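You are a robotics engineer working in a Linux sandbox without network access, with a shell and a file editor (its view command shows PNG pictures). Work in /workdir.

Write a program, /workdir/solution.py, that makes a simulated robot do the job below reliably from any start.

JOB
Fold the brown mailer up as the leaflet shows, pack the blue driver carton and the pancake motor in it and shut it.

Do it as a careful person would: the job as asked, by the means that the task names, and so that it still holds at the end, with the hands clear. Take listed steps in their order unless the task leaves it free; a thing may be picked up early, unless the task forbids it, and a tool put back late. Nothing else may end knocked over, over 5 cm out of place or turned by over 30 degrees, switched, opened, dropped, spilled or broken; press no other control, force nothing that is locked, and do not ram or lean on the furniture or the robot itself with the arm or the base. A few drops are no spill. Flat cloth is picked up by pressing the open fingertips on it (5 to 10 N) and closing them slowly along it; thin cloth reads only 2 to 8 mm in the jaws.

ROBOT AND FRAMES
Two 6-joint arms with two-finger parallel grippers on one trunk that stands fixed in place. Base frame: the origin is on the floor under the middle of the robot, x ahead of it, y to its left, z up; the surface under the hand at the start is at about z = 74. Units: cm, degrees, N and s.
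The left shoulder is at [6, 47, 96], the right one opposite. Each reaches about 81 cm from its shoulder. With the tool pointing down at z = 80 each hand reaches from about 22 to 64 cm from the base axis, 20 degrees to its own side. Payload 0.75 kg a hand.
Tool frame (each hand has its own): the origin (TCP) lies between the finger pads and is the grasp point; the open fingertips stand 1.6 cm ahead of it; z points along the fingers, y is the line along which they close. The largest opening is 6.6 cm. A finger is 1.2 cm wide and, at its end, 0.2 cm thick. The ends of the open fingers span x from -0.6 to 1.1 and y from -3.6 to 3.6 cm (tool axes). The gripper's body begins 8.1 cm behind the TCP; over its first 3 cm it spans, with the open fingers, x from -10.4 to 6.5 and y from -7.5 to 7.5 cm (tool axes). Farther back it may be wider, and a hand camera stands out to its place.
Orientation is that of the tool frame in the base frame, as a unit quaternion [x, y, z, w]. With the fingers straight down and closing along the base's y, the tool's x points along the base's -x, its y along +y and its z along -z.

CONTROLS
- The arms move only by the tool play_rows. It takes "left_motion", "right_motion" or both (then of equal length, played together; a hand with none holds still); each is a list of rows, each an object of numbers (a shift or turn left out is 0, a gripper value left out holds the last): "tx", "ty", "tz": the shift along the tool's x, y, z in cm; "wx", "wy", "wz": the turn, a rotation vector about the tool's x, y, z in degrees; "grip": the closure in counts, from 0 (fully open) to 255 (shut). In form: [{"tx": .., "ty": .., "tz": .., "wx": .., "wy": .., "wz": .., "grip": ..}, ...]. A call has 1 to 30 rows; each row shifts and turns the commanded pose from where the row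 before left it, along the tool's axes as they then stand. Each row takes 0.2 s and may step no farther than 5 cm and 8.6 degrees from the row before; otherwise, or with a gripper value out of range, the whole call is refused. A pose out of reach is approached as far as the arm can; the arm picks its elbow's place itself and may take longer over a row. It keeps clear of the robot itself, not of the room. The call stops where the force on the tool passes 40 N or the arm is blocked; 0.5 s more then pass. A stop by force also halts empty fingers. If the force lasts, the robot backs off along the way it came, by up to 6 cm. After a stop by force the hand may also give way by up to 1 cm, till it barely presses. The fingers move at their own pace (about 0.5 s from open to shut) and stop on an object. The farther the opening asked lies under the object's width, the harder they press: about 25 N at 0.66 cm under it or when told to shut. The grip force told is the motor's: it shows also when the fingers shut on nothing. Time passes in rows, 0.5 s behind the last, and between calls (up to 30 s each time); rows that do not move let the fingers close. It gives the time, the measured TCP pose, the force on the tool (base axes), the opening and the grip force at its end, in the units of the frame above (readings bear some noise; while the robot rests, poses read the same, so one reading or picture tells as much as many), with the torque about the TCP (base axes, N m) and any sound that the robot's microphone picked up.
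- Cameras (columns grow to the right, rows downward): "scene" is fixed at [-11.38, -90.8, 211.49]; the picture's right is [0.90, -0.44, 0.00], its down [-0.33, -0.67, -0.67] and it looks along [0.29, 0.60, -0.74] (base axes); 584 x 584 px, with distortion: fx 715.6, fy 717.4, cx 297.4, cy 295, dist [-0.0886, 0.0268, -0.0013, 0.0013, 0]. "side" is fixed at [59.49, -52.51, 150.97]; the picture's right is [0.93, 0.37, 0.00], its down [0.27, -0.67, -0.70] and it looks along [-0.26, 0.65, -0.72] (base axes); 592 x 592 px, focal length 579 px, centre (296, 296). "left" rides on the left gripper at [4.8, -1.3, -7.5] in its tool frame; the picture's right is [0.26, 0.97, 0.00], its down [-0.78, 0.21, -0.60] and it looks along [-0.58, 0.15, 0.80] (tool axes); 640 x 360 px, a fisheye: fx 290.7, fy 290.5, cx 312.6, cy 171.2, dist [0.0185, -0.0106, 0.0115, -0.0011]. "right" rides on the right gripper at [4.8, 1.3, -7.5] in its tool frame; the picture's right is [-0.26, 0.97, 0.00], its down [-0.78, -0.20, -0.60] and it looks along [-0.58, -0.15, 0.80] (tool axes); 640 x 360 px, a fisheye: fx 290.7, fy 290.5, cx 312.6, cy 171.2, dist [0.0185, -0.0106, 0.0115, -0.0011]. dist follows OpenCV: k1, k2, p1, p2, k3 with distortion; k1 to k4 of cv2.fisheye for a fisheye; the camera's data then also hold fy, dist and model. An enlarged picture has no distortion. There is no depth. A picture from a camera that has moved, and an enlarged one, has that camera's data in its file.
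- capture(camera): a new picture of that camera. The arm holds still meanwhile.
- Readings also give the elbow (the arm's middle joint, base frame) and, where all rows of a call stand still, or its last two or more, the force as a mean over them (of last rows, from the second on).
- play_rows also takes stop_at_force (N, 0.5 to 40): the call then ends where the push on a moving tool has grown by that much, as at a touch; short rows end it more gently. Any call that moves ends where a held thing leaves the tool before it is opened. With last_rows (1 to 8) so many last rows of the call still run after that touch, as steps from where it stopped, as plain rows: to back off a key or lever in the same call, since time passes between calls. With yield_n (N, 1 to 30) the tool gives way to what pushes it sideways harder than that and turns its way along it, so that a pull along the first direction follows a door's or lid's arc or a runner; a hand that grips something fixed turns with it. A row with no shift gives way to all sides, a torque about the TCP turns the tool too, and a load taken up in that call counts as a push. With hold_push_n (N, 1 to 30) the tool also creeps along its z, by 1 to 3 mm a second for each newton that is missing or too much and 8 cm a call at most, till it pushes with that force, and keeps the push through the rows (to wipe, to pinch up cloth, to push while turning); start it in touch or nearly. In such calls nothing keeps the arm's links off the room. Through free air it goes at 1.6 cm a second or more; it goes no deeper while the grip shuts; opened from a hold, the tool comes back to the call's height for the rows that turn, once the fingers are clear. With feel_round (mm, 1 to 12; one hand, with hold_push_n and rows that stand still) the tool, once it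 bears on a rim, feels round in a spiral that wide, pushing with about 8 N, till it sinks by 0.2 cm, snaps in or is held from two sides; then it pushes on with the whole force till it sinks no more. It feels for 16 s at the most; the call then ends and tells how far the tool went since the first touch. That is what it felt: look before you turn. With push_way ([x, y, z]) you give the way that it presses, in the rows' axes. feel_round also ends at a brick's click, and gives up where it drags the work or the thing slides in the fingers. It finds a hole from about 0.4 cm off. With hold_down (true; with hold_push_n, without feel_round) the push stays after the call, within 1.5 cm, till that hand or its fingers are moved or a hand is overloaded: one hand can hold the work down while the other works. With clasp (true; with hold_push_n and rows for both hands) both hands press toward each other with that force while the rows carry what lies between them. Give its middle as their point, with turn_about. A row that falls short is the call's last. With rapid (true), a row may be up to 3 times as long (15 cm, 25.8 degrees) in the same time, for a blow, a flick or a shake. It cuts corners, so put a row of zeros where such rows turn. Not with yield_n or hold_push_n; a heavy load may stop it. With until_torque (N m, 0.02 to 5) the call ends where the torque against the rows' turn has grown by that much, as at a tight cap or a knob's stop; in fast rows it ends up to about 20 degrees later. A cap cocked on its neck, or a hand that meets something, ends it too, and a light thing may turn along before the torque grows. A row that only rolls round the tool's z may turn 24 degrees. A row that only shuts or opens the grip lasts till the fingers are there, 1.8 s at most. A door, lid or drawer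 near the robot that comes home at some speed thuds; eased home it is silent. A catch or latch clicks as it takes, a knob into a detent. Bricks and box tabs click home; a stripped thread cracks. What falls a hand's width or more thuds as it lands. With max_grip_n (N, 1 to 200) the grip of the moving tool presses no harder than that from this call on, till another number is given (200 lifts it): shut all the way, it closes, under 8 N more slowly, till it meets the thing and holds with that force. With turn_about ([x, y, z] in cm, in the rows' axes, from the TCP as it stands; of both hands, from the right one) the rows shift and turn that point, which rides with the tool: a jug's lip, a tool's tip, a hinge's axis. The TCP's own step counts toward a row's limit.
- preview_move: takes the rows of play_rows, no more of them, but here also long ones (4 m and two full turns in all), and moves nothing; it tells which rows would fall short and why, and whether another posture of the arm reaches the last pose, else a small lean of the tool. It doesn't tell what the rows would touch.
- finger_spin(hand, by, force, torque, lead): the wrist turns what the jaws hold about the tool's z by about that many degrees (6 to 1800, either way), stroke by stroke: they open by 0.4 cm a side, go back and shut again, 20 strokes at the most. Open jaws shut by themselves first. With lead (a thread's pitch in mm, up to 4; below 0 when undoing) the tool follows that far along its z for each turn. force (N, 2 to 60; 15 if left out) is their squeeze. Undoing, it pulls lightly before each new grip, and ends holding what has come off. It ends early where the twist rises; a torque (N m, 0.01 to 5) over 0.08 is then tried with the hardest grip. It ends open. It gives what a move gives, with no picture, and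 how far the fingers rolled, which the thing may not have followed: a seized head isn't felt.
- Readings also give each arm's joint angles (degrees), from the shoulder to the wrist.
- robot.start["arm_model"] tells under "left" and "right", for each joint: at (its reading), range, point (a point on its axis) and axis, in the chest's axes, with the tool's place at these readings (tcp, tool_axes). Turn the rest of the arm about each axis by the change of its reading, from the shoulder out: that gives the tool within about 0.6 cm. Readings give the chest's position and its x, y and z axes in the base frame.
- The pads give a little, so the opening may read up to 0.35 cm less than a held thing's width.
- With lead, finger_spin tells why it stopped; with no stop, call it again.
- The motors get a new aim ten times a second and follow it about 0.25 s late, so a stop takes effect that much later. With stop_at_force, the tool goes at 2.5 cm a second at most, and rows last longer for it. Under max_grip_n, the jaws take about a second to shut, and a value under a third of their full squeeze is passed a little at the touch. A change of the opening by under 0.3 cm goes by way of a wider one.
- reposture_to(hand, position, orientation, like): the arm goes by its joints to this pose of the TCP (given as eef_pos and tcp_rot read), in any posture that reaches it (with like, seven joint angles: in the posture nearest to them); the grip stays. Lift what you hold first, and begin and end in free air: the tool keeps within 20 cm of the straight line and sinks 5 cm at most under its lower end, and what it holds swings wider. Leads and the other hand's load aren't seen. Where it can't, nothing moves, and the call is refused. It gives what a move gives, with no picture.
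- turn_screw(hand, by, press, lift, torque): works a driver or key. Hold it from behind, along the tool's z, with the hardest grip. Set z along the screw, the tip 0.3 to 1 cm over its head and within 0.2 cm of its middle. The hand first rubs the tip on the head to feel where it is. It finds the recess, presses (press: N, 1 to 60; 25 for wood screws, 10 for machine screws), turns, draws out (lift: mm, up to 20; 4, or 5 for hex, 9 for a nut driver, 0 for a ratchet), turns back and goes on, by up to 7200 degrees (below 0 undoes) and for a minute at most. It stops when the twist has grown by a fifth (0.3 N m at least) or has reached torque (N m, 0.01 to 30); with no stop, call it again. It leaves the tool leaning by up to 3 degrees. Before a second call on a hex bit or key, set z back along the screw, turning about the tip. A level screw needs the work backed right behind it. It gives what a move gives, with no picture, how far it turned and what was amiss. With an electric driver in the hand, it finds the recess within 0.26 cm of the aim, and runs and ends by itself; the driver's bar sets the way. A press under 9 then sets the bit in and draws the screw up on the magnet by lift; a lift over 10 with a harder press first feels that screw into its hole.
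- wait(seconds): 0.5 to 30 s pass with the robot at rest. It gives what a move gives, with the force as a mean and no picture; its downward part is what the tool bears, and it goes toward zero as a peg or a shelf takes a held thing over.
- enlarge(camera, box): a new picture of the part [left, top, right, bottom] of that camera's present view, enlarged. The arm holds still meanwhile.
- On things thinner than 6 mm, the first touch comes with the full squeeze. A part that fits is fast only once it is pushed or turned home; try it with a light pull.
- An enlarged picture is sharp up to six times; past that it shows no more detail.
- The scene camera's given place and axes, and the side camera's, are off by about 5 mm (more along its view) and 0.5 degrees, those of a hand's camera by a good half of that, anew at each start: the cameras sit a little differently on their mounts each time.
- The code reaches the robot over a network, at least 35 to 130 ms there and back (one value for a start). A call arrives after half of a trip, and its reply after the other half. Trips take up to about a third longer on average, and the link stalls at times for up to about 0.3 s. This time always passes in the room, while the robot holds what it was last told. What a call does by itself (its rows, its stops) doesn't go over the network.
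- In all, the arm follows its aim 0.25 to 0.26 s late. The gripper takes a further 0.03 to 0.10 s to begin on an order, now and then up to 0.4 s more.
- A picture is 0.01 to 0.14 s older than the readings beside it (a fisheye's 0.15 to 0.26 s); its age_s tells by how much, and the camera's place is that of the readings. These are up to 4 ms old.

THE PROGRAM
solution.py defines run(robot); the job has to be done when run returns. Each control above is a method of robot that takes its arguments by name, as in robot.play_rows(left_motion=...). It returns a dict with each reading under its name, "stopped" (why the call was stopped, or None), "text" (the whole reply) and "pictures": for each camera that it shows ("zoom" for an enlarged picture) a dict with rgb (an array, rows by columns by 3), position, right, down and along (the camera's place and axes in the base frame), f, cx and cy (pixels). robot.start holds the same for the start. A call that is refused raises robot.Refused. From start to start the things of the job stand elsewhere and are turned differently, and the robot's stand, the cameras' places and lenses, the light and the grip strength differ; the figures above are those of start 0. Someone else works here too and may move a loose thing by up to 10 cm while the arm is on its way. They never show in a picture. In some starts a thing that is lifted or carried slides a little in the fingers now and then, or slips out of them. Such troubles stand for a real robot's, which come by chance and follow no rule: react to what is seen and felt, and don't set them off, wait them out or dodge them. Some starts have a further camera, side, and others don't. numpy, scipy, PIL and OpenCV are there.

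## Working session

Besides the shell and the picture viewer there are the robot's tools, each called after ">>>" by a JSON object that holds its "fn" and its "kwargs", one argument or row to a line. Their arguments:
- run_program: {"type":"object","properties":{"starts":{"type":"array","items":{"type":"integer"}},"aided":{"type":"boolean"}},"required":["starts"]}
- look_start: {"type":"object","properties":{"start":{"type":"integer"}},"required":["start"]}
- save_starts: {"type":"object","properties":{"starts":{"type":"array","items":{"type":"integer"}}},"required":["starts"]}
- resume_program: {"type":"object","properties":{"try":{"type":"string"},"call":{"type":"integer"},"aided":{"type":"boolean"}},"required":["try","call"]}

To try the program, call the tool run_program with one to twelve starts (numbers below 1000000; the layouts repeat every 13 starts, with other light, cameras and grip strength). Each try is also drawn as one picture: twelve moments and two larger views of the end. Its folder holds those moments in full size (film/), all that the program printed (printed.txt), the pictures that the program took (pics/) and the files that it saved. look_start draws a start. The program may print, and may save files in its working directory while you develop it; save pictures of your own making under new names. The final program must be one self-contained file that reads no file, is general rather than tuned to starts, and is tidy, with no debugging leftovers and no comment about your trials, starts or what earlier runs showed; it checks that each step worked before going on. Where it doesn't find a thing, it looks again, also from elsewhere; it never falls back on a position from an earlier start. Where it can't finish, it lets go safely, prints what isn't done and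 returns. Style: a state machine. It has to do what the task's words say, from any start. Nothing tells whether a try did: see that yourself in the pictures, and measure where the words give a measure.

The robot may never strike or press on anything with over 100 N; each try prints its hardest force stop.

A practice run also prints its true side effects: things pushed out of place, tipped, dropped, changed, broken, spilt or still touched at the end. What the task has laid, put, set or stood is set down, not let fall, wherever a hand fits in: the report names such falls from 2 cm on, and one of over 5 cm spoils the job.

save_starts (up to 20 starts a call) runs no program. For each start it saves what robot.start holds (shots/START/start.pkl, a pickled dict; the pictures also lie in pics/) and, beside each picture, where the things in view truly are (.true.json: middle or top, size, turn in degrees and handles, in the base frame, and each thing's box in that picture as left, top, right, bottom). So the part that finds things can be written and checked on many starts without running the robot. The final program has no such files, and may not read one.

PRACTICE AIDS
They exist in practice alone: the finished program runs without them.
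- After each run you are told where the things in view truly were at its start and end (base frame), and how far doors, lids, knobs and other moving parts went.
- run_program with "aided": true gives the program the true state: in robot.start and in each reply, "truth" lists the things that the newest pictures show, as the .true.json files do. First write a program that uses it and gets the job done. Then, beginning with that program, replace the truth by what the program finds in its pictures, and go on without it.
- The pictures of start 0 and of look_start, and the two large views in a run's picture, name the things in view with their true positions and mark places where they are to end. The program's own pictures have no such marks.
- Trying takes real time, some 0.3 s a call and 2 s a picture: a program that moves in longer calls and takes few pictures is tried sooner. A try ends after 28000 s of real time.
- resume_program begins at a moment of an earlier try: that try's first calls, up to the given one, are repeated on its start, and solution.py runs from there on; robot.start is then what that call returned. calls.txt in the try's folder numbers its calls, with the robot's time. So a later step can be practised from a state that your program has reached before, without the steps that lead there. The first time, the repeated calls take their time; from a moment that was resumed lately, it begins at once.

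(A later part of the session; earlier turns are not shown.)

```bash
cd /workdir && cat src/30_sight.py
```

```text
# ---------------------------------------------------------------- seeing the mailer

def ramp(x, zero, one):
    return np.clip((x - zero) / (one - zero), 0, 1)


def grid(*ranges):
    return np.stack(np.meshgrid(*ranges, indexing="ij"), -1).reshape(-1, len(ranges))


def dot(a, b):
    return (a * b).sum(-1)


def units(v):
    return v / (np.linalg.norm(v, axis=-1, keepdims=True) + 1e-9)


class View:
    """A picture, its camera, and maps that tell card from table and from what is neither, such as the robot."""

    def __init__(self, shot):
        self.shot = shot
        self.told = vec(*shot["position"]), np.column_stack([shot["right"], shot["down"], shot["along"]])
        self.eye, self.axes = self.told
        self.rgb = cv2.GaussianBlur(shot["rgb"].astype(np.float32), (0, 0), 0.8)
        red, blue = self.rgb[..., 0], self.rgb[..., 2]
        warmth = (red - blue) / (red + blue + 20)
        spots = self.project(grid(np.arange(20, 62.0), np.arange(-42, 50.0), [TABLE]))
        level = self.read(blue, spots)
        self.white = max(40, np.percentile(level[level > 0], 90)) if (level > 0).sum() > 20 else 255
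        self.warmth = warmth - (np.median(self.read(warmth, spots)[level >= self.white]) if (level >= self.white).any() else 0)
        self.card = ramp(self.warmth, 0.065, 0.115) * ramp(red / self.white, 0.12, 0.2)
        self.table = (1 - ramp(self.warmth, 0.05, 0.1)) * ramp(blue / self.white, 0.35, 0.5)
        self.tone = blue / self.white
        self.bare = self.table * ramp(self.tone, 0.56, 0.66)

    def project(self, points):
        shot = self.shot
        x, y, z = np.moveaxis((points - self.eye) @ self.axes, -1, 0)
        if shot.get("model") == "fisheye":
            r = np.hypot(x, y) + 1e-9
            angle = np.minimum(np.arctan2(r, z), 1.4)
            scale = angle * np.polyval([*shot["dist"][::-1], 1], angle ** 2) / r
            x, y = x * scale, y * scale
        else:
            x, y = x / np.maximum(z, 0.01), y / np.maximum(z, 0.01)
            if "dist" in shot:
                k1, k2, p1, p2, k3 = shot["dist"]
                r2 = np.minimum(x * x + y * y, 1.5)
                g = np.polyval([k3, k2, k1, 1], r2)
                x, y = x * g + 2 * p1 * x * y + p2 * (r2 + 2 * x * x), y * g + p1 * (r2 + 2 * y * y) + 2 * p2 * x * y
        return np.stack([shot["f"] * x + shot["cx"], shot.get("fy", shot["f"]) * y + shot["cy"]], -1)

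    @staticmethod
    def read(image, pixels):
        """The image's values at these pixels; 0 outside it."""
        flat = np.clip(pixels, -9, 9999).astype(np.float32).reshape(-1, 2)
        rows = np.resize(flat, (len(flat) // 1000 + 1, 1000, 2))
        return cv2.remap(image, rows, None, cv2.INTER_LINEAR).ravel()[:len(flat)].reshape(pixels.shape[:-1])


class Cut:
    """The flat blank as a raster of panel numbers, with points along its edges and over its faces."""

    def __init__(self):
        self.raster = np.full((500, 500), -1, np.int16)
        for k, panel in enumerate(PANELS.values()):
            cv2.fillPoly(self.raster, [np.round((panel.outline[:, ::-1] * 10 + (249.5, 149.5)) * 16).astype(np.int32)], k, shift=4)
        names = list(PANELS)
        self.parent = np.array([names.index(panel.parent or "floor") for panel in PANELS.values()])
        self.moves = np.eye(len(names), dtype=bool)
        for k in range(1, len(names)):
            self.moves[:, k] |= self.moves[:, self.parent[k]]
        rows = []
        for k, panel in enumerate(PANELS.values()):
            corners = np.c_[panel.outline, np.zeros(len(panel.outline))]
            sense = np.sign(np.cross(corners, np.roll(corners, -1, 0))[:, 2].sum())
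            for a, b in zip(corners, np.roll(corners, -1, 0)):
                count = int(np.linalg.norm(b - a) / 0.9)
                for share in (np.arange(count) + 0.5) / max(1, count):
                    point, out = a + share * (b - a), sense * np.cross(unit(b - a), UP)
                    beside = self.panel_at(point + 0.14 * out)
                    crease = k > 0 and beside == self.parent[k] and abs(out @ panel.axis) < 0.1
                    if crease or beside < 0 or self.parent[beside] != k:
                        rows.append((k, crease, *point, *out))
        rows = np.array(rows, float)
        self.owner, self.crease, self.point, self.out = rows[:, 0].astype(int), rows[:, 1] > 0, rows[:, 2:5], rows[:, 5:8]
        face = grid(np.arange(-11.6, 29, 1.3), np.arange(-22.1, 23, 1.3), [0])
        self.face = face[np.all([self.panel_at(face + (du, dv, 0)) >= 0 for du, dv in grid((-0.4, 0.4), (-0.4, 0.4))], 0)]
        self.face_owner = self.panel_at(self.face)

    def panel_at(self, points):
        return self.raster[np.clip(points[..., 0] * 10 + 150, 0, 499).astype(int), np.clip(points[..., 1] * 10 + 250, 0, 499).astype(int)]


CUT = Cut()
Edges = namedtuple("Edges", "owner point along across free dark")


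class Shape:
    """The mailer in one state, ready to be compared with pictures."""

    def __init__(self, box):
        self.R, self.t = map(np.array, zip(*box.frames().values()))
        R, k = self.R[CUT.owner], CUT.owner
        self.point = np.einsum("nij,nj->ni", R, CUT.point) + self.t[k]
        self.out, self.normal, self.parent_normal = np.einsum("nij,nj->ni", R, CUT.out), R[:, :, 2], self.R[CUT.parent[k], :, 2]
        self.along = np.cross(self.normal, self.out)
        self.keep = ~CUT.crease | (dot(self.normal, self.parent_normal) < cos(30))
        self.face = np.einsum("nij,nj->ni", self.R[CUT.face_owner], CUT.face) + self.t[CUT.face_owner]

    def hits(self, eye, points):
        """For each panel and each line of sight, how many cm before the point it goes through the panel; NaN if it doesn't."""
        start, rays = np.einsum("kji,kj->ki", self.R, eye - self.t)[:, None], (points - eye) @ self.R
        share = -start[..., 2] / (rays[..., 2] + 1e-9)
        hit = (CUT.panel_at(start + share[..., None] * rays) == np.arange(len(self.R))[:, None]) & (share > 0)
        return np.where(hit, (1 - share) * np.linalg.norm(points - eye, axis=1), np.nan)

    def edges(self, eye):
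        """The edges that an eye sees. free: against the table. dark: the cut face shows."""
        k, crease = CUT.owner[self.keep], CUT.crease[self.keep]
        point, along, out, normal, other = (a[self.keep] for a in (self.point, self.along, self.out, self.normal, self.parent_normal))
        ray = units(point - eye)
        across = units(np.cross(ray, along))
        across *= np.sign(dot(across, out) + 1e-9)[:, None]
        beyond, here = np.split(self.hits(eye, np.vstack([point + 0.3 * across, point])), 2, axis=1)
        rows = np.arange(len(k))
        here[k, rows] = beyond[k, rows] = np.nan
        fold = crease & ~np.isnan(beyond[CUT.parent[k], rows])
        here[CUT.parent[k[crease]], rows[crease]] = beyond[CUT.parent[k[crease]], rows[crease]] = np.nan
        seen = ~((beyond > 0.1) | (here > 0.1)).any(0) & (np.abs(dot(ray, along)) < 0.95)
        corner = -np.sign(dot(normal, ray))[:, None] * (normal + other) / np.maximum(0.6, 1 + dot(normal, other))[:, None]
        swell = np.where(fold, dot(corner, across), np.where(crease, 1, np.abs(dot(normal, across))))
        free, dark = ~fold & np.isnan(beyond).all(0), ~crease & (dot(out, ray) < -0.35)
        return Edges(*(a[seen] for a in (k, point + CARD / 2 * swell[:, None] * across, along, across, free, dark)))


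def match(view, edges, reach):
    """How far off each edge the picture shows one (cm), how clearly (0 to 1), whether it could show, and the cm per pixel."""
    at, across, along = (view.project(edges.point + 0.1 * way) for way in (0, edges.across, edges.along))
    across, along = 10 * (across - at), 10 * (along - at)
    pixel = 1 / np.maximum(1, np.linalg.norm(across, axis=1))
    step = np.maximum(0.7 * np.median(pixel), reach / 14) if len(pixel) else 1
    count, probe = int(reach / step) + 1, int(np.ceil(0.5 / step))
    offsets = step * np.arange(-count - probe, count + probe + 1)
    line = at[:, None] + offsets[:, None] * across[:, None]
    tone = sum(view.read(view.tone, line + share * along[:, None]) for share in (-0.22, 0, 0.22)) / 3
    card, table = view.read(view.card, line), view.read(view.table, line)
    known = np.minimum(*(np.minimum(1, card[:, i] + view.read(view.bare, line[:, i])) for i in (count, count + 2 * probe)))

    def shifted(values, by):
        return values[:, probe + by:len(offsets) - probe + by]

    rise = shifted(tone, 1) - shifted(tone, -1)
    within = np.maximum(shifted(card, -probe), shifted(card, -(probe + 1) // 2))
    contrast = np.where((edges.free | edges.dark)[:, None], rise, np.abs(rise)) / (shifted(tone, 1) + shifted(tone, -1) + 0.2)
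    valid = within * np.where(edges.free[:, None], np.maximum(shifted(table, probe), 0.4 * shifted(card, probe)), shifted(card, probe))
    offsets = offsets[probe:-probe]
    clear = np.maximum(0, contrast) * valid
    clear *= np.pad((clear[:, 1:-1] >= clear[:, :-2]) & (clear[:, 1:-1] >= clear[:, 2:]), ((0, 0), (1, 1)))
    clear = np.tanh(clear / 0.07) * np.exp(-(offsets / reach) ** 2)
    best, rows = np.clip(clear.argmax(1), 1, len(offsets) - 2), np.arange(len(at))
    a, b, c = (np.abs(rise[rows, best + i]) for i in (-1, 0, 1))
    offset = offsets[best] + step * np.clip((a - c) / np.minimum(2 * (a - 2 * b + c), -1e-6), -1, 1)
    return offset, clear[rows, best], known, pixel


def moved_by(hinges):
    """Which panels these creases move."""
    return CUT.moves[[HINGES.index(name) for name in hinges]].any(0)


def agreement(views, box):
    """For each panel: how many edge points the pictures bear out, how many they could, and how many points of card lie where none is."""
    shape, total = Shape(box), np.zeros((len(PANELS), 3))
    for view in views:
        edges = shape.edges(view.eye)
        _, clear, known, _ = match(view, edges, 0.45)
        np.add.at(total[:, :2], edges.owner, np.where(edges.free, 1.5, 1)[:, None] * np.c_[clear, np.maximum(clear, known)])
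        np.add.at(total[:, 2], CUT.face_owner, np.maximum(view.read(view.bare, view.project(shape.face)), shape.face[:, 2] < TABLE - 0.5))
    return total


def merits(views, box):
    return agreement(views, box) @ (1.2, -0.4, -1)


def locate(views, box, span, swivel, unsure=()):
    """Slide and turn the mailer over the table till its outline fits, from coarse to fine."""
    box, sure = box.copy(), ~moved_by(unsure)
    while span > 0.5:
        count = int(np.clip(span / 1.5, 4, 8))
        step = span / count
        trials = grid(*[np.linspace(-span, span, 2 * count + 1)] * 2, np.linspace(-swivel, swivel, 2 * int(np.ceil(swivel / step / 3)) + 1))
        turns, centre, shape = Rotation.from_euler("z", trials[:, 2], degrees=True).as_matrix(), box.point(0, 0, 0), Shape(box)
        votes = -0.05 * np.abs(trials / (step, step, 3 * step)).sum(1)
        for view in views:
            edges = shape.edges(view.eye)
            point, across = (a[edges.free & sure[edges.owner]][::1 + (step > 1)] for a in (edges.point, edges.across))
            sides = np.vstack([point - max(step, 0.4) * across, point + max(step, 0.4) * across]) - centre
            pixels = view.project(sides @ turns.transpose(0, 2, 1) + (centre + trials * (1, 1, 0))[:, None])
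            inside, outside = np.split(view.read(view.card - view.table, pixels), 2, axis=1)
            votes += (inside - outside).sum(1)
        box.place += trials[votes.argmax()]
        span, swivel = 1.5 * step, min(swivel, 6 * step)
    return box


def scan(views, box, name, loose):
    """The state in which this crease, and the loose ones that hang on it, fit best."""
    panel, moved = PANELS[name], moved_by([name])
    later = [other for other, hangs in zip(HINGES, moved) if hangs and other != name and other in loose]
    states = [box]
    if name in loose:
        lever = np.linalg.norm(np.cross(panel.axis, CUT.point[moved[CUT.owner]] - panel.pivot), axis=1).max()
        angles = np.sort(np.r_[box.angles[name], np.arange(*loose[name], np.degrees(0.5 / max(lever, 5)))])
        table, cost = np.array([merits(views, box.copy(**{name: a})) for a in angles]), np.abs(angles - box.angles[name]) / 12
        alone = table[:, ~moved_by(later)].sum(1) - cost
        peaks = [i for i in np.argsort(-alone) if alone[i] >= max(alone.max() - 12, alone[max(0, i - 1):i + 2].max())]
        states = [box.copy(**{name: angles[i]}) for i in {np.argmax(table.sum(1) - cost), *peaks[:2 * bool(later)]}]
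    for child in HINGES:
        if PANELS[child].parent == name and later:
            states = [scan(views, state, child, loose) for state in states]
    return likeliest(views, states, box)


def likeliest(views, states, expected):
    def score(state):
        return merits(views, state).sum() - sum(abs(state.angles[name] - expected.angles[name]) for name in HINGES) / 12

    return max(states, key=score) if len(states) > 1 else states[0]


def track(views, box, loose, span=2.5, swivel=7):
    """The mailer's state in these pictures. loose: the creases that may have moved far, with their limits."""
    unsure = [name for name in loose if name != "floor"]
    guess = max(box, locate(views, box, span, swivel, unsure), key=lambda state: merits(views, state)[~moved_by(unsure)].sum())
    doubt = {name: 3 if name in loose else 0.01 if name == "floor" else 1 for name in HINGES}
    state = refine(views, scan(views, guess, "floor", loose), doubt)
    near = {name: np.clip(state.angles[name] + vec(-12, 12), *loose[name]) for name in unsure}
    return refine(views, scan(views, state, "floor", near), doubt)


def settle(equations, doubt, reaches):
    """Robust least squares on edge offsets. equations(x, reach) gives slopes, offsets, their spreads and weights."""
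    x = np.zeros(len(doubt))
    for reach in reaches:
        slopes, offset, spread, clear = equations(x, reach)
        spread, step = np.hypot(spread, reach / 6), np.zeros(len(x))
        for _ in range(4):
            weight = clear * (clear > 0.25) / spread ** 2 / (1 + ((offset - slopes @ step) / spread) ** 2 / 2)
            information = slopes.T @ (slopes * weight[:, None]) + np.diag(doubt ** -2.0)
            step = np.linalg.solve(information, slopes.T @ (weight * offset) - x / doubt ** 2)
        x = x + step
    return x, np.linalg.inv(information)


def refine(views, box, doubt):
    """Fit the mailer's place and creases to the edges. doubt: degrees for each crease."""
    def state(x):
        return Mailer(*box.place + x[:3], {name: box.angles[name] + d for name, d in zip(HINGES, x[3:])})

    def equations(x, reach):
        shape, parts = Shape(state(x)), []
        axes = np.array([R @ panel.axis for R, panel in zip(shape.R, PANELS.values())])
        pivots = np.array([R @ panel.pivot for R, panel in zip(shape.R, PANELS.values())]) + shape.t
        for i, view in enumerate(views):
            edges = shape.edges(view.eye)
            offset, clear, _, pixel = match(view, edges, reach)
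            turning = np.radians(dot(np.cross(axes[:, None], edges.point - pivots[:, None]), edges.across)) * CUT.moves[:, edges.owner]
            slip = np.zeros((len(offset), 2 * len(views)))
            slip[:, 2 * i:2 * i + 2] = edges.across @ view.axes[:, :2]
            yawing = np.radians(np.cross(edges.point - box.point(0, 0, 0), edges.across)[:, 2])
            parts.append((np.c_[edges.across[:, :2], yawing, turning.T, slip], offset - slip @ x[3 + len(HINGES):],
                          np.hypot(0.04, 0.5 * pixel) * np.where(edges.free, 1, 2), clear))
        return map(np.concatenate, zip(*parts))

    x, _ = settle(equations, np.r_[0.5, 0.5, 2, [doubt[name] for name in HINGES], np.full(2 * len(views), 0.015)], (0.8, 0.6, 0.45, 0.35))
    return state(x)


def aim(view, box, doubt=vec(1.5, 1.5, 1.5, 4, 4, 4)):
    """Correct a camera's pose by the flat blank, which lies at box. Gives the covariance of that pose."""
    seen = locate([view], box, 7, 9)
    Q = rz(box.place[2] - seen.place[2])
    to_blank = view.eye - box.point(0, 0, 0)
    moved = box.point(0, 0, 0) + Q @ (view.eye - seen.point(0, 0, 0))
    swing = np.degrees(np.cross(unit(moved - box.point(0, 0, 0)), unit(to_blank)))
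    eye, axes, shape = view.eye, turn(swing) @ Q @ view.axes, Shape(box)

    def equations(x, reach):
        view.eye, view.axes = eye + x[:3], turn(x[3:]) @ axes
        edges = shape.edges(view.eye)
        offset, clear, _, pixel = match(view, edges, reach)
        slopes = -np.c_[edges.across, np.radians(np.cross(edges.point - view.eye, edges.across))]
        return slopes, offset, np.hypot(0.03, 0.5 * pixel), clear * edges.free

    x, covariance = settle(equations, doubt, (2, 1.5, 1, 0.7, 0.5, 0.35, 0.35))
    view.eye, view.axes = eye + x[:3], turn(x[3:]) @ axes
    return covariance


# ---------------------------------------------------------------- seeing the things to pack

Thing = namedtuple("Thing", "name hand length width parking")
MOTOR = Thing("pancake motor", "right", 4.8, 4.8, (47, -34))
CARTON = Thing("driver carton", "left", 7.2, 4.6, (42, 47))
THICK = 1.8


def find(view, thing):
    """The thing's place and turn if the picture shows all of it lying flat, else None."""
    red, green = view.rgb[..., 0], view.rgb[..., 1]
    if thing is CARTON:
        mark = body = ramp(-view.warmth, 0.2, 0.3)
    else:
        mark = ramp((red - green) / (red + green + 20), 0.12, 0.18)
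        body = np.maximum(mark, (1 - view.card) * ramp(view.tone, 0.36, 0.26))
    step, corner = 0.125, vec(18, -48)
    pixels = view.project(grid(np.arange(corner[0], 64, step), np.arange(corner[1], 66, step), [TABLE + THICK / 2]).reshape(368, -1, 3))
    body, mark = (view.read(body, pixels) > 0.5).astype(np.uint8), view.read(mark, pixels)
    body = cv2.morphologyEx(body, cv2.MORPH_CLOSE, cv2.getStructuringElement(cv2.MORPH_ELLIPSE, (9, 9)))
    for hole in cv2.findContours(body, cv2.RETR_LIST, cv2.CHAIN_APPROX_SIMPLE)[0]:
        if cv2.contourArea(hole) * step ** 2 < 20:
            cv2.drawContours(body, [hole], -1, 1, -1)
    body = cv2.morphologyEx(body, cv2.MORPH_OPEN, cv2.getStructuringElement(cv2.MORPH_ELLIPSE, (7, 7) if thing is MOTOR else (3, 3)))
    found = []
    for contour in cv2.findContours(body, cv2.RETR_LIST, cv2.CHAIN_APPROX_SIMPLE)[0]:
        rectangle = cv2.minAreaRect(contour)
        column, row = rectangle[0]
        at = corner + step * vec(row, column)
        smear = THICK * np.linalg.norm(at - view.eye[:2]) / (view.eye[2] - TABLE)
        excess = step * np.sort(rectangle[1]) - (thing.width, thing.length)
        colour = mark[max(0, int(row) - 14):int(row) + 15, max(0, int(column) - 14):int(column) + 15].mean()
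        if -0.5 < excess.min() and excess.max() < 0.6 + smear and colour > 0.01 and body[int(row), int(column)] \
                and cv2.contourArea(contour) * step ** 2 > 0.65 * thing.width * thing.length:
            corners = cv2.boxPoints(rectangle)
            dy, dx = max(corners[1] - corners[0], corners[2] - corners[1], key=np.linalg.norm)
            found.append((colour, *at, 0 if thing is MOTOR else wrap(2 * np.degrees(np.arctan2(dy, dx))) / 2))
    return vec(*max(found)[1:]) if found else None
```

```bash
cd /workdir && cat dev/b.sh dev/dbg.py dev/lk.py dev/sum.py dev/final.py; ls; ls tries | tail -15
```

```text
#!/bin/bash
# dev build; extra python lines as arguments
cd /workdir; cat src/00_head.py dev/pre.py src/10_arm.py src/20_mailer.py src/3*.py src/4*.py dev/dbg.py > solution.py; for l in "$@"; do echo "$l" >> solution.py; done

LONG={'front wall':'front','back wall':'back','lid':'lid','tuck flap':'tuck'}
for s_ in HANDS:
    for a_,b_ in (('front ear','front ear'),('back ear','back ear'),('outer wall','outer'),('wall top','top'),('inner wall','inner'),('lid wing','wing')): LONG[s_+' '+a_]=s_+' '+b_
SHORT={n:(n[0].upper()+''.join(w[0] for w in n.split()[1:]) if n not in('lid','tuck','floor') else n) for n in HINGES}
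PEEK=True; OVERRIDE=False; RESUME=None; UNTIL=None; STRICT=False
def pack_view(v): return ({**v.shot,'rgb':cv2.imencode('.png',v.shot['rgb'])[1]},v.eye,v.axes)
class Dev(Job):
    def __init__(s,robot):
        s.T={}; s.n=0; s.A={}; s.moving=set(); robot.job=s; s.gauge=None; s.t0=time.time(); s.points=[]; s.looks=0; s.seen={}
        Job.__init__(s,robot); s.note(robot.start)
        global RESUME
        if isinstance(RESUME,list): RESUME=min(RESUME,key=lambda R:sum(np.abs(s.arms[h].q-R['arms'][h]['q_goal']).sum() for h in HANDS))
    def note(s,r):
        s.fresh={t['name'].replace('brown mailer ',''):t for t in r.get('truth',[])}; s.T.update(s.fresh); s.t=r.get('time_s',getattr(s,'t',0))
        if r.get('pictures'): s.seen.update({LONG[n]:t['now'] for n,t in s.fresh.items() if 'now' in t}); s.A.update(s.seen)
    def call(s,name,**k):
        if name not in('capture','enlarge'): s.seen={}
        r=Job.call(s,name,**k); s.n+=1; s.note(r)
        if r['stopped']: print('STOP',s.n,r['stopped'][:150])
        for l in r['text'].split('\n'):
            if 'sound' in l or 'click' in l or 'thud' in l or 'short' in l or 'heard' in l: print('   NOTE',s.n,l[:200])
        return r
    def move(s,*a,**k):
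        s.swinging=k.get('swing',False); return Job.move(s,*a,**k)
    def show(s,tag,hs=HANDS):
        print(f'[{s.n} {s.t:.0f}s] {tag}',*[f'| {h[0]} e={s.arms[h].pose[0]-s.arms[h].goal[0]} F={s.arms[h].force.round().astype(int)}' for h in hs])
    def true_place(s):
        m=s.T['brown mailer']; p=vec(*m['centre'][:2],m['yaw']+90)
        if s.gauge is None: s.gauge=s.box.place.copy(),p
        e,t=s.gauge; return vec(*(e[:2]+(rz(e[2]-t[2])@vec(*(p-t)[:2],0))[:2]),p[2]+e[2]-t[2])
    def truth(s):
        if 'brown mailer' not in s.T: return ''
        return f"{s.true_place()} t{s.T['brown mailer']['tilt']} "+' '.join(f'{SHORT[n]}={a:.0f}' for n,a in s.seen.items() if abs(a)>1.5)
    def peek(s,tag):
        if PEEK and not MOCK: s.overview(s.box.point(2,0,7),17)
        s.show(tag+' '+s.truth())
    def learn_arms(s):
        Job.learn_arms(s)
        if 'brown mailer' in s.T: s.true_place()
    def sighting(s,hand):
        s.last=Job.sighting(s,hand); return s.last
    def dump_last(s,thing,place):
        print('inspect',thing.name,place); s.looks+=1; pickle.dump(dict(views=[pack_view(s.last.view)],thing=thing.name,box=(s.box.place,s.box.angles)),open(f'thing{s.looks:02d}.pkl','wb'))
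    def make_out(s,views):
        box,loose=s.box,s.loose; t0=time.time(); b=Job.make_out(s,views); s.looks+=1; aided='brown mailer' in s.T
        pickle.dump(dict(views=[pack_view(v) for v in views],prior=(box.place,box.angles),loose=loose,est=(b.place,b.angles),true=(s.true_place(),dict(s.seen)) if aided else None,what=s.what),open(f'look{s.looks:02d}.pkl','wb'))
        ag=agreement(views,b)[1:].sum(0); err={n:b.angles[n]-a for n,a in s.seen.items()}
        print(f'[{s.n} {s.t:.0f}s {time.time()-s.t0:.0f}r] LOOK{s.looks} {b.place} d{b.place-box.place} err{b.place-s.true_place() if aided else ""} fit {ag[0]:.0f}/{ag[1]:.0f}/{ag[2]:.0f}',
              ' '.join(f'{SHORT[n]}={b.angles[n]:.0f}'+(f'({err[n]:+.0f})' if abs(err.get(n,0))>1.5 else '') for n in HINGES if n in loose or abs(err.get(n,0))>2.5))
        if aided and OVERRIDE and (np.abs((b.place-s.true_place())/(.5,.5,2)).max()>1 or any(abs(e)>(4 if n=='back' else 10) for n,e in err.items())):
            print('OVERRIDE',s.truth()); b=Mailer(*s.true_place(),{**b.angles,**s.seen})
        return b
    def fits(s,views,box):
        ok=Job.fits(views,box)
        if not ok and OVERRIDE and s.gauge: print('would not fit',agreement(views,box).sum(0)); return True
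        return ok
    what=''
    def attempt(s,what,most=4,loose=()):
        s.what=what
        if STRICT and what.startswith('getting over'): raise GiveUp('strict')
        if UNTIL and what.startswith(UNTIL): raise GiveUp('until')
        Job.attempt(s,what,most,loose)
    def checkpoint(s,state):
        if MOCK: return
        s.points.append(dict(n=s.n+(RESUME['n'] if RESUME else 0),state=state.__name__,box=(s.box.place.tolist(),{k:float(v) for k,v in s.box.angles.items()}),holder=s.holder,tries=dict(s.tries),clicked=list(s.clicked),packed=[t.name for t in s.packed],places={t.name:p.tolist() for t,p in s.places.items()},
            fix=[a.tolist() for a in s.scene_fix],gauge=s.gauge and [a.tolist() for a in s.gauge],
            arms={h:{k:(getattr(a,k).tolist() if k!='command' else [c.tolist() for c in a.command]) for k in('cal','lag','cov','way','run','command','q_goal','push')} for h,a in s.arms.items()}))
        pickle.dump(s.points,open('points.pkl','wb'))
    def calibrate(s):
        if not RESUME: return Job.calibrate(s)
        R=RESUME; s.box=Mailer(*R['box'][0],R['box'][1]); s.holder=R['holder']; s.tries=Counter(R['tries']); s.clicked=set(R['clicked']); s.packed={t for t in(MOTOR,CARTON) if t.name in R.get('packed',[])}; s.places={t:np.array(R['places'][t.name]) for t in(MOTOR,CARTON) if t.name in R['places']}
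        s.scene_fix=tuple(map(np.array,R['fix'])); s.gauge=R['gauge'] and tuple(map(np.array,R['gauge']))
        for h,a in s.arms.items():
            for k,v in R['arms'][h].items(): setattr(a,k,np.array(v) if k!='command' else tuple(map(np.array,v)))
        s.scene=View(s.call('capture',camera='scene')['pictures']['scene'])
        if s.tries['placing the blank']: s.loose={'front':(0,100),'back':(0,100)}; s.look()
        return getattr(s,R['state'])
def run(robot):
    job=Dev(robot)
    try: job.work(); print('DONE',job.t,round(time.time()-job.t0),job.truth())
    except GiveUp as reason:
        print('GAVE UP',reason,job.t,round(time.time()-job.t0))
        if not STRICT and not UNTIL and not MOCK: job.give_up(reason)
exec(open('/workdir/dev/v.py').read())
def load(f):
    d=pickle.load(open(f if f.startswith('/') else '/workdir/runs/'+f+'.pkl','rb')); vs=[]
    for shot,eye,axes in d['views']:
        v=View({**shot,'rgb':cv2.imdecode(shot['rgb'],1)}); v.eye,v.axes=eye,axes; vs.append(v)
    d['views']=vs; return d
def maps(v): return (np.dstack([v.card,v.table,v.table])*255).astype(np.uint8)
def mk(t): return Mailer(*t[0],t[1])
def truebox(d): return Mailer(*d['true'][0],{**d['est'][1],**d['true'][1]})
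import sys,glob,re
for d in sorted(glob.glob(f'/workdir/runs/{sys.argv[1]}_*'),key=lambda d:int(d.split('start')[-1])):
    L=open(d+'/out.txt').read().split('\n'); o=[]
    for l in L:
        m=re.match(r'--- (.*) (\d+)$',l)
        if m:
            if int(m[2])>1: o.append(m[1].replace('the ','')+' '+m[2])
        elif re.match(r'(STOP|poor|amiss|GAVE|Gave|DONE|[a-z_]+: )',l): o.append('<'+l[:int(sys.argv[2]) if len(sys.argv)>2 else 70]+'>')
        elif 'no click' in l: o.append('noclick')
        elif 'thud' in l: o.append('THUD')
    print(d.split('/')[-1],'; '.join(o))
import re,glob
parts=['00_head','10_arm','20_mailer','30_sight','35_eyes','40_job','45_plan']
text=''.join(open(f'/workdir/src/{p}.py').read() for p in parts)
text=''.join(l for l in text.splitlines(True) if not l.rstrip().endswith('#D'))
text=re.sub(r'\n{4,}','\n\n\n',text)
assert '#R' not in text and 'self.show' not in text and 'self.peek' not in text
open('/workdir/solution.py','w').write(text); compile(text,'s','exec'); print(len(text.splitlines()),'lines')
__pycache__
dev
pics
runs
shots
solution.py
src
src_old1
src_old2
start0ls: cannot access 'tries': No such file or directory
```

```bash
cd /workdir && cat dev/mock.py; python3 dev/sum.py 098
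```

```text
exec(open('/workdir/dev/geo.py').read())
class Mock:
    class Refused(Exception): pass
    def __init__(s):
        s.q={'left':vec(16,9.4,79.6,0,91.9,16),'right':vec(30,20,79.6,0,80,30)}; s.gap={h:6.6 for h in HANDS}; s.t=0; s.job=None; s.start=s.reply(); s.n=0
    def reply(s):
        r=dict(stopped=None,text='',time_s=s.t,pictures={})
        for h in HANDS:
            p,R=forward(h,s.q[h]); r.update({h+'_eef_pos':p,h+'_tcp_rot':Rotation.from_matrix(R).as_quat(),h+'_joint angles':np.insert(s.q[h],2,0),h+'_finger_gap':s.gap[h],h+'_wrist_force':[0,0,0]})
        return r
    def wait(s,seconds): s.t+=seconds; s.n+=1; return s.reply()
    def play_rows(s,left_motion=None,right_motion=None,**k):
        s.n+=1; M={h:m for h,m in zip(HANDS,(left_motion,right_motion)) if m}; W={}
        def low(key,v,lim):
            if v<lim: W[key]=min(W.get(key,99),v)
        for i in range(len(next(iter(M.values())))):
            for h,m in M.items():
                r=m[i]; p,R=forward(h,s.q[h]); p,R=p+R@vec(r['tx'],r['ty'],r['tz']),R@turn((r['wx'],r['wy'],r['wz']))
                q=inverse(h,p,R,s.q[h]); low(h[0]+' -jointstep',-np.abs(q-s.q[h]).max(),-13); s.q[h]=q
                if 'grip' in r: s.gap[h]=6.6*(1-r['grip']/255)
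                low(h[0]+' q5',abs(q[4]),16); low(h[0]+' reach',60.6-np.linalg.norm(p-20*R[:,2]-shoulder(h)),2.5)
                for j in range(6): low(f'{h[0]} limit{j+1}',min(q[j]-LIMITS[0,j],LIMITS[1,j]-q[j]),4)
            if i%2 and i<len(next(iter(M.values())))-1: continue
            P={h:parts(h,s.q[h],s.gap[h]) for h in HANDS}
            for h in M:
                if not s.job.what.startswith(('moving','packing')): X=np.vstack(list(P[h].values())); LOW.append(X[X[:,2]<76.8][::3])
                for n,X in P[h].items():
                    if n!='tips': low(f'{h[0]} {n}-table',X[:,2].min()-74,1)
                    low(f'{h[0]} {n}-stand',np.hypot(np.maximum(0,X[:,0]-17.2),np.maximum(0,X[:,2]-84.5)).min(),1.0)
                    strict=getattr(s.job,'swinging',False)
                    if s.job and s.job.box and (n!='tips' or strict) and X[:,2].min()<100:
                        for pn,d in panel_dist(X,s.job.box).items():
                            if strict or pn not in s.job.moving: low(f'{h[0]} {n}-{pn}',d,1.5 if strict else .7)
            A,B=[np.vstack(list(P[h].values())) for h in HANDS]; low('hands',cKDTree(A).query(B,distance_upper_bound=3)[0].min(),2)
        s.t+=.2*(i+1)+.7
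        import traceback; fr=[f for f in traceback.extract_stack() if f.name not in('call','move','play_rows','go','<module>','run','travel','play','g','work','_ears')][-2:]
        if W or '-v' in sys.argv: builtins.print(s.n,'/'.join(f'{f.name}:{f.lineno}' for f in fr),*[s.q[h].round().astype(int) for h in M],'; '.join(f'{k} {v:.1f}' for k,v in W.items()))
        return s.reply()
Arm.trail=lambda s,q: np.zeros((6,11)); SOFTNESS=0; MOCK=True
E=lambda k,d:eval(os.environ.get(k,d)); MPLACE=E('P','34,8,0'); DW=vec(*E('DW','0,0,0')); DS=vec(*E('DS','0,0,0')); WORK_PLACE=WORK_PLACE+DW; SQUARE_PLACE=SQUARE_PLACE+DS; LID_PLACE=LID_PLACE+vec(*E('DL','0,0,0'))
POS={MOTOR:vec(*E('M','35,-22'),0),CARTON:vec(*E('C','35,35,-20'))}; LOW=[]
class V: view=None; eye=vec(0,0,0)
def _learn(s): s.box=Mailer(*MPLACE)
def _look(s): s.moving=set(); s.travel({hand: s.lookout(hand) for hand in HANDS if hand != s.holder})
Dev.learn_arms=_learn; Dev.look=_look; Dev.sighting=lambda s,h:V; Dev.overview=lambda *a:V; Dev.check_grip=lambda *a:0; Dev.dump_last=lambda *a:0
find=lambda v,t:POS[t]
def wrapm(name,moving,after=None):
    f=getattr(Job,name)
    def g(s,*a):
        s.moving={m.replace('#',a[0]).replace('@',a[-1]) if a and isinstance(a[0],str) else m for m in moving}; f(s,*a)
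        if after: after(s,*a)
    setattr(Dev,name,g)
LID=['lid','tuck','left wing','right wing']
wrapm('put_aside',[],lambda s,t,at:POS.update({t:vec(*at,0)})); wrapm('put_in',[],lambda s,t:POS.update({t:s.box.place+(0,3*SIGN[t.hand],0)}))
wrapm('crease_back',['back']+LID); wrapm('raise_front',['front','left front ear','right front ear','lid','back']); wrapm('raise_back',['back']+LID); wrapm('overbend_back',['back']+LID)
wrapm('fold_ear',['# @ ear']); wrapm('crease_side',['# inner']); wrapm('square',['@','# @ ear']+LID); wrapm('roll_side',['# inner','# top','# outer'],lambda s,h:setattr(s,'heard','click'))
for n in('turn_wings','pinch_wings','crease_tuck','tuck_in','press_lid'): wrapm(n,LID)
def _ears(s,hand,wall):
    s.moving={f'{hand} {wall} ear'}; Job.fold_ear(s,hand,wall); s.box.angles[wall]=76
Dev.fold_ear=_ears
FROM=os.environ.get('FROM')
if FROM:
    def _cal(s):
        A={'front':86,'back':85,'lid':5}; s.tries['placing the blank']=s.tries['setting the back wall']=1
        if FROM=='ears': A.update({f'{h} {w} ear':a for h in HANDS for w,a in (('front',-25),('back',-9))})
        else: A.update({f'{h} {n}':90 for h in HANDS for n in('front ear','back ear','outer','top','inner')})
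        if FROM=='shut': A.update({'left wing':93,'right wing':93})
        A.update(E('A','{}')); s.box=Mailer(*MPLACE,A); s.travel({h:s.lookout(h) for h in HANDS}); return getattr(s,FROM)
    Dev.calibrate=_cal
UNTIL=os.environ.get('UNTIL')
wrapm('shove',['left outer','right outer'])
r=Mock(); run(r); builtins.print('time',round(r.t),'calls',r.n); 
098_start0 turning mailer square 2; <pack: the driver carton isn't held well>; packing driver carton 2; <STOP 385 stopped in row 8 (left hand): the held thing left the tool; t>; <DONE 1061.2 1516 [32.11  2.82 -1.02] t0 Lt=93 Rt=92 Lfe=90 Rfe=90 Lw=9>
098_start1 placing blank 2; placing blank 3; turning mailer square 2; <DONE 1063.7 1641 [32.07  2.69 -2.21] t0 Lt=93 Rt=92 Lfe=90 Rfe=90 Lw=9>
098_start2 placing blank 2; placing blank 3; placing blank 4; turning mailer square 2; creasing left flap 2; creasing left flap 3; creasing left flap 4; creasing left flap 5; creasing left flap 6; creasing left flap 7; <GAVE UP creasing the left flap 888.1 1323>; <Gave up creasing the left flap. Not done: folding the mailer up, packi>
098_start5 turning mailer square 2; squaring front wall for right one 2; <DONE 1037.8 1558 [32.41  2.68 -0.49] t0 Lt=92 Rt=92 Lfe=90 Rfe=90 Lw=9>
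098_start6 <clear_table: the pancake motor isn't held well>; <STOP 40 stopped in row 2 (right hand): the held thing left the tool; t>; <clear_table: stopped in row 2 (right hand): the held thing left the to>; getting over mishaps 2; moving pancake motor aside 2; raising front wall 2; raising front wall 3; raising front wall 4; raising front wall 5; turning mailer square 2; creasing left flap 2; creasing left flap 3; <STOP 417 stopped in row 9 (right hand): the held thing left the tool; >; <pack: stopped in row 9 (right hand): the held thing left the tool>; getting over mishaps 3; <STOP 419 stopped in row 1 (right hand): the force on the tool passed i>; <pack: stopped in row 1 (right hand): the force on the tool passed its >; getting over mishaps 4; packing pancake motor 2; <poor fit [  87.91  603.19 1250.27]>; <DONE 1330.6 1976 [32.86  2.99 -0.52] t0 Lt=92 Rt=92 Lfe=90 Rfe=90 Lw=9>
098_start7 turning mailer square 2; <DONE 1007.1 1525 [32.48  2.9  -1.57] t0 Lt=92 Rt=93 Lfe=90 Rfe=90 Lw=9>
098_start9 raising front wall 2; raising front wall 3; raising front wall 4; raising front wall 5; turning mailer square 2; <poor fit [  79.6   559.47 1273.83]>; <STOP 446 stopped in row 9 (left hand): the held thing left the tool; t>; <DONE 1205.0 1797 [32.61  2.77 -1.05] t0 Lt=93 Rt=93 Lfe=90 Lw=93 Rfe=9>
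098_start10 raising front wall 2; turning mailer square 2; <STOP 380 stopped in row 8 (left hand): the held thing left the tool; t>; <STOP 383 stopped in row 1 (left hand): the held thing left the tool; t>; <DONE 1038.4 1619 [31.95  2.86 -1.61] t0 Lt=93 Rt=93 Lfe=90 Rfe=90 Lw=9>
098_start11 <clear_table: the pancake motor isn't held well>; moving pancake motor aside 2; placing blank 2; turning mailer square 2; creasing left flap 2; creasing left flap 3; <DONE 1130.8 1693 [32.86  2.73 -1.26] t0 Lt=93 Rt=93 Lfe=90 Lw=94 Rfe=9>
098_start12 placing blank 2; turning mailer square 2; folding left back ear 2; creasing left flap 2; <STOP 296 stopped in row 4 (right hand): the force on the tool passed i>; <side_walls: stopped in row 4 (right hand): the force on the tool passe>; rolling left wall 2; noclick; noclick; rolling left wall 3; <amiss ['front'] ['front']>; <poor fit [  64.57  719.44 1217.07]>; centring box 2; <DONE 1287.1 1968 [32.38  2.34 -0.68] t0 Lt=93 Rt=91 Lfe=90 Rfe=90 Lw=9>
```

```bash
cd /workdir && for s in 2 6 11 12; do echo == $s; grep -n -A9 -- '--- creasing the left flap' runs/098_start$s/out.txt | cut -c1-230 | head -44; done
```

```text
== 2
90:--- creasing the left flap 1
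91-[285 722s] pressed [ 0.43 23.88  0.05] | l e=[ 0.03 -0.02  0.06] F=[-3  2 10]
92-[286 727s] at edge [ 0.31 22.75  0.06] | l e=[-0.09 -0.25  0.01] F=[-5 15  5]
93-[287 730s] started [ 0.41 22.52  1.75] | l e=[ 0.    0.11 -0.25] F=[-1 13 -4]
94-[288 735s] top | l e=[ 0.06 -0.11  0.21] F=[-2  8  3]
95-[292 744s 1108r] LOOK23 [36.25  0.41  1.46] d[ 0.06 -0.1  -0.21] err[0.12 0.04 0.81] fit 319/353/0 Li=7 Rt=99(+6)
96:--- creasing the left flap 2
97-[295 752s] pressed [ 0.37 23.99  0.07] | l e=[-0.03  0.09  0.06] F=[-2  2 12]
98-[296 756s] at edge [-0.32 21.47  0.08] | l e=[-0.73 -1.52  0.07] F=[-3  5  0]
99-[297 759s] started [-0.22 20.36  2.24] | l e=[-0.65 -1.97  0.3 ] F=[ 1  1 -6]
100-[298 764s] top | l e=[-0.82 -1.02 -0.12] F=[-2  2 -6]
101-[302 772s 1154r] LOOK24 [36.28  0.42  1.49] d[0.03 0.01 0.03] err[ 0.15  0.06 -0.16] fit 314/350/0 Li=7 Rt=99(+7)
102:--- creasing the left flap 3
103-[305 780s] pressed [ 0.39 23.95  0.06] | l e=[-0.01  0.06  0.07] F=[ 0  0 11]
104-[306 785s] at edge [-0.29 21.32  0.2 ] | l e=[-0.71 -1.67  0.18] F=[-2  4  1]
105-[307 788s] started [-0.25 20.33  2.3 ] | l e=[-0.7  -2.01  0.35] F=[ 0  0 -7]
106-[308 794s] top | l e=[-0.89 -1.12 -0.22] F=[ 0  1 -6]
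107-[312 802s 1197r] LOOK25 [36.3   0.41  1.52] d[ 0.02 -0.01  0.03] err[ 0.17  0.04 -0.13] fit 324/357/0 Li=7 Rt=99(+7)
108:--- creasing the left flap 4
109-[315 810s] pressed [ 0.3  23.91  0.07] | l e=[-0.1   0.01  0.07] F=[-3  1  8]
110-[316 814s] at edge [-0.27 21.27  0.19] | l e=[-0.67 -1.71  0.17] F=[-1  3  0]
111-[317 817s] started [-0.3 20.4  2.4] | l e=[-0.73 -1.92  0.47] F=[ 0  1 -7]
112-[318 822s] top | l e=[-0.81 -1.03 -0.11] F=[-1  2 -6]
113-[322 830s 1236r] LOOK26 [36.29  0.44  1.55] d[-0.01  0.03  0.03] err[ 0.16  0.08 -0.1 ] fit 323/357/0 Li=7 Rt=99(+7)
114:--- creasing the left flap 5
115-[325 838s] pressed [ 0.41 23.91  0.06] | l e=[0.01 0.01 0.06] F=[-4  2 11]
116-[326 843s] at edge [-0.35 21.36  0.15] | l e=[-0.77 -1.65  0.13] F=[-3  5 -1]
117-[327 846s] started [-0.28 20.4   2.34] | l e=[-0.73 -1.93  0.4 ] F=[ 0  1 -7]
118-[328 851s] top | l e=[-0.87 -1.03 -0.2 ] F=[ 0  1 -6]
119-[332 859s 1279r] LOOK27 [36.31  0.45  1.55] d[0.02 0.01 0.  ] err[ 0.18 -0.01 -0.1 ] fit 321/357/0 Li=7 Rt=99(+7)
120:--- creasing the left flap 6
121-[335 867s] pressed [ 0.36 23.96  0.07] | l e=[-0.04  0.06  0.06] F=[-2  2 12]
122-[336 872s] at edge [-0.35 21.46  0.12] | l e=[-0.78 -1.54  0.08] F=[-4  4 -1]
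123-[337 874s] started [-0.31 20.41  2.29] | l e=[-0.74 -1.92  0.34] F=[ 0  2 -6]
124-[338 880s] top | l e=[-0.83 -1.08 -0.15] F=[-1  2 -4]
125-[342 888s 1323r] LOOK28 [36.31  0.47  1.54] d[ 0.    0.01 -0.01] err[ 0.18  0.   -0.11] fit 322/359/0 Li=7 Rt=99(+7)
126:--- creasing the left flap 7
127-GAVE UP creasing the left flap 888.1 1323
128-Gave up creasing the left flap. Not done: folding the mailer up, packing the pancake motor, packing the driver carton, shutting the lid.
== 6
147:--- creasing the left flap 1
148-[365 870s] pressed [ 0.43 24.06  0.04] | l e=[0.03 0.16 0.03] F=[-1  2 11]
149-[366 874s] at edge [ 0.26 22.82  0.04] | l e=[-0.15 -0.19 -0.  ] F=[-4 13  3]
150-[367 877s] started [ 0.38 22.45  2.19] | l e=[-0.01 -0.02  0.22] F=[-2 11 -4]
151-[368 882s] top | l e=[ 0.   -0.09  0.22] F=[0 6 0]
152-[372 890s 1317r] LOOK24 [36.59  0.22  2.04] d[ 0.06 -0.11 -0.12] err[ 0.   -0.01 -0.44] fit 366/405/0 Li=2 Ri=82(-4)
153:--- creasing the left flap 2
154-[375 898s] pressed [ 0.36 24.05  0.04] | l e=[-0.03  0.15  0.03] F=[ 0  2 11]
155-[376 903s] at edge [-0.06 21.81  0.1 ] | l e=[-0.47 -1.19  0.1 ] F=[-2  5  2]
156-[377 905s] started [-0.17 20.61  2.37] | l e=[-0.6  -1.73  0.47] F=[ 0  2 -6]
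157-[378 911s] top | l e=[-0.81 -0.94 -0.11] F=[ 0  1 -5]
158-[382 919s 1362r] LOOK25 [36.61  0.22  2.18] d[ 0.02 -0.    0.14] err[ 0.02 -0.01 -0.3 ] fit 362/400/0 Li=1 Ri=82(-5)
159:--- creasing the left flap 3
160-[385 926s] pressed [ 0.4  24.03  0.05] | l e=[-0.    0.12  0.04] F=[-4  4 10]
161-[386 931s] at edge [-0.12 21.74  0.05] | l e=[-0.52 -1.26  0.04] F=[-2  4  1]
162-[387 933s] started [-0.16 20.63  2.35] | l e=[-0.59 -1.7   0.43] F=[ 1  2 -6]
163-[388 939s] top | l e=[-0.78 -0.98 -0.09] F=[-2  1 -5]
164-[392 947s 1412r] LOOK26 [36.62  0.22  2.24] d[0.01 0.01 0.05] err[-0.07 -0.   -0.25] fit 362/410/0 Li=23 Ri=82(-5)
165---- rolling the left wall 1
166-[395 960s] up [36.68  0.23  2.48] t0  | l e=[0.33 0.31 0.33] F=[-1  2 12] | r e=[0.23 0.01 0.17] F=[-1 -1 20]
167-[398 972s] rolled [36.28  0.52  0.48] t0  | l e=[-0.09  0.36 -0.55] F=[0 5 1] | r e=[0.04 0.12 0.02] F=[ -3 -13  17]
168-   NOTE 401 heard: click, click
== 11
91:--- creasing the left flap 1
92-[290 722s] pressed [ 0.32 23.97  0.11] | l e=[-0.04  0.07  0.1 ] F=[ 0  0 15]
93-[291 727s] at edge [ 0.31 22.94  0.14] | l e=[-0.07 -0.06  0.02] F=[-6 15  5]
94-[292 729s] started [ 0.41 22.66  2.04] | l e=[ 0.02  0.08 -0.01] F=[ 0 11 -5]
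95-[293 735s] top | l e=[0.04 0.04 0.15] F=[0 6 1]
96-[297 743s 1120r] LOOK21 [36.16  0.85  1.38] d[ 0.06 -0.05 -0.03] err[ 0.01  0.03 -0.36] fit 356/389/0 Li=2 Ri=82(-3)
97:--- creasing the left flap 2
98-[300 751s] pressed [ 0.39 23.99  0.1 ] | l e=[0.  0.1 0.1] F=[ 2 -1 14]
99-[301 756s] at edge [-0.08 21.53  0.29] | l e=[-0.52 -1.47  0.24] F=[-4  5  2]
100-[302 758s] started [-0.23 20.49  2.35] | l e=[-0.68 -1.83  0.38] F=[ 1  1 -7]
101-[303 764s] top | l e=[-0.78 -0.93 -0.18] F=[ 0  1 -6]
102-[307 772s 1163r] LOOK22 [36.17  0.82  1.49] d[ 0.   -0.03  0.11] err[ 0.02 -0.   -0.26] fit 354/388/0 Li=6 Ri=82(-4)
103:--- creasing the left flap 3
104-[310 779s] pressed [ 0.38 23.93  0.1 ] | l e=[-0.01  0.03  0.1 ] F=[-4  3 11]
105-[311 784s] at edge [-0.17 21.5   0.21] | l e=[-0.59 -1.49  0.16] F=[-4  6  2]
106-[312 787s] started [-0.23 20.44  2.25] | l e=[-0.69 -1.88  0.28] F=[ 1  2 -7]
107-[313 792s] top | l e=[-0.9  -0.99 -0.35] F=[ 1  2 -7]
108-[317 800s 1212r] LOOK23 [36.17  0.84  1.58] d[0.   0.02 0.09] err[ 0.02  0.02 -0.17] fit 357/400/0 Lbe=84(-3) Li=21 Ri=82(-4)
109---- rolling the left wall 1
110-[320 814s] up [36.25  0.72  0.74] t0  | l e=[0.5  0.36 0.34] F=[ 1  2 12] | r e=[0.09 0.02 0.16] F=[-1 -2 21]
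111-[323 826s] rolled [36.05  0.82  0.74] t0  | l e=[ 0.03  0.23 -0.45] F=[0 7 5] | r e=[0.26 0.01 0.06] F=[ -5 -14  20]
112-   NOTE 326 heard: click, click
== 12
86:--- creasing the left flap 1
87-[273 706s] pressed [ 0.51 23.94  0.09] | l e=[0.12 0.08 0.1 ] F=[-1  2 10]
88-[274 711s] at edge [ 0.53 22.92  0.08] | l e=[ 0.12 -0.06 -0.01] F=[-2 12  4]
89-[275 714s] started [ 0.65 22.53  1.95] | l e=[ 0.25  0.02 -0.06] F=[-1 11 -5]
90-[276 720s] top | l e=[-0.19 -0.6   0.16] F=[-1  4 -3]
91-[280 728s 1136r] LOOK22 [35.28  0.35 10.73] d[ 0.07 -0.22 -0.02] err[-0.01 -0.11 -0.58] fit 338/442/0 Li=15 Rt=99(+6)
92:--- creasing the left flap 2
93-[283 736s] pressed [ 0.41 24.08  0.08] | l e=[-0.    0.18  0.07] F=[0 0 8]
94-[284 741s] at edge [ 0.11 22.4   0.12] | l e=[-0.21 -0.65  0.06] F=[-4 11  4]
95-[285 743s] started [ 0.26 20.99  2.43] | l e=[ 0.02 -1.32  0.5 ] F=[ 1  3 -6]
96-[286 749s] top | l e=[-0.33 -0.71  0.07] F=[-1  3 -4]
97-[290 757s 1181r] LOOK23 [35.35  0.31 10.47] d[ 0.06 -0.04 -0.26] err[-0.05 -0.05 -0.84] fit 331/438/0 Li=20 Rt=99(+6)
98---- rolling the left wall 1
99-[293 771s] up [35.6   0.26  9.32] t0  | l e=[0.29 0.29 0.2 ] F=[-1  3 10] | r e=[ 0.19 -0.13  0.1 ] F=[ 0 -2 20]
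100-STOP 296 stopped in row 4 (right hand): the force on the tool passed its limit at 40 N (the readings are from after the stop); the commanded pose is now the me
101-side_walls: stopped in row 4 (right hand): the force on the tool passed its limit at 40 N (the readings are from after the stop)
```

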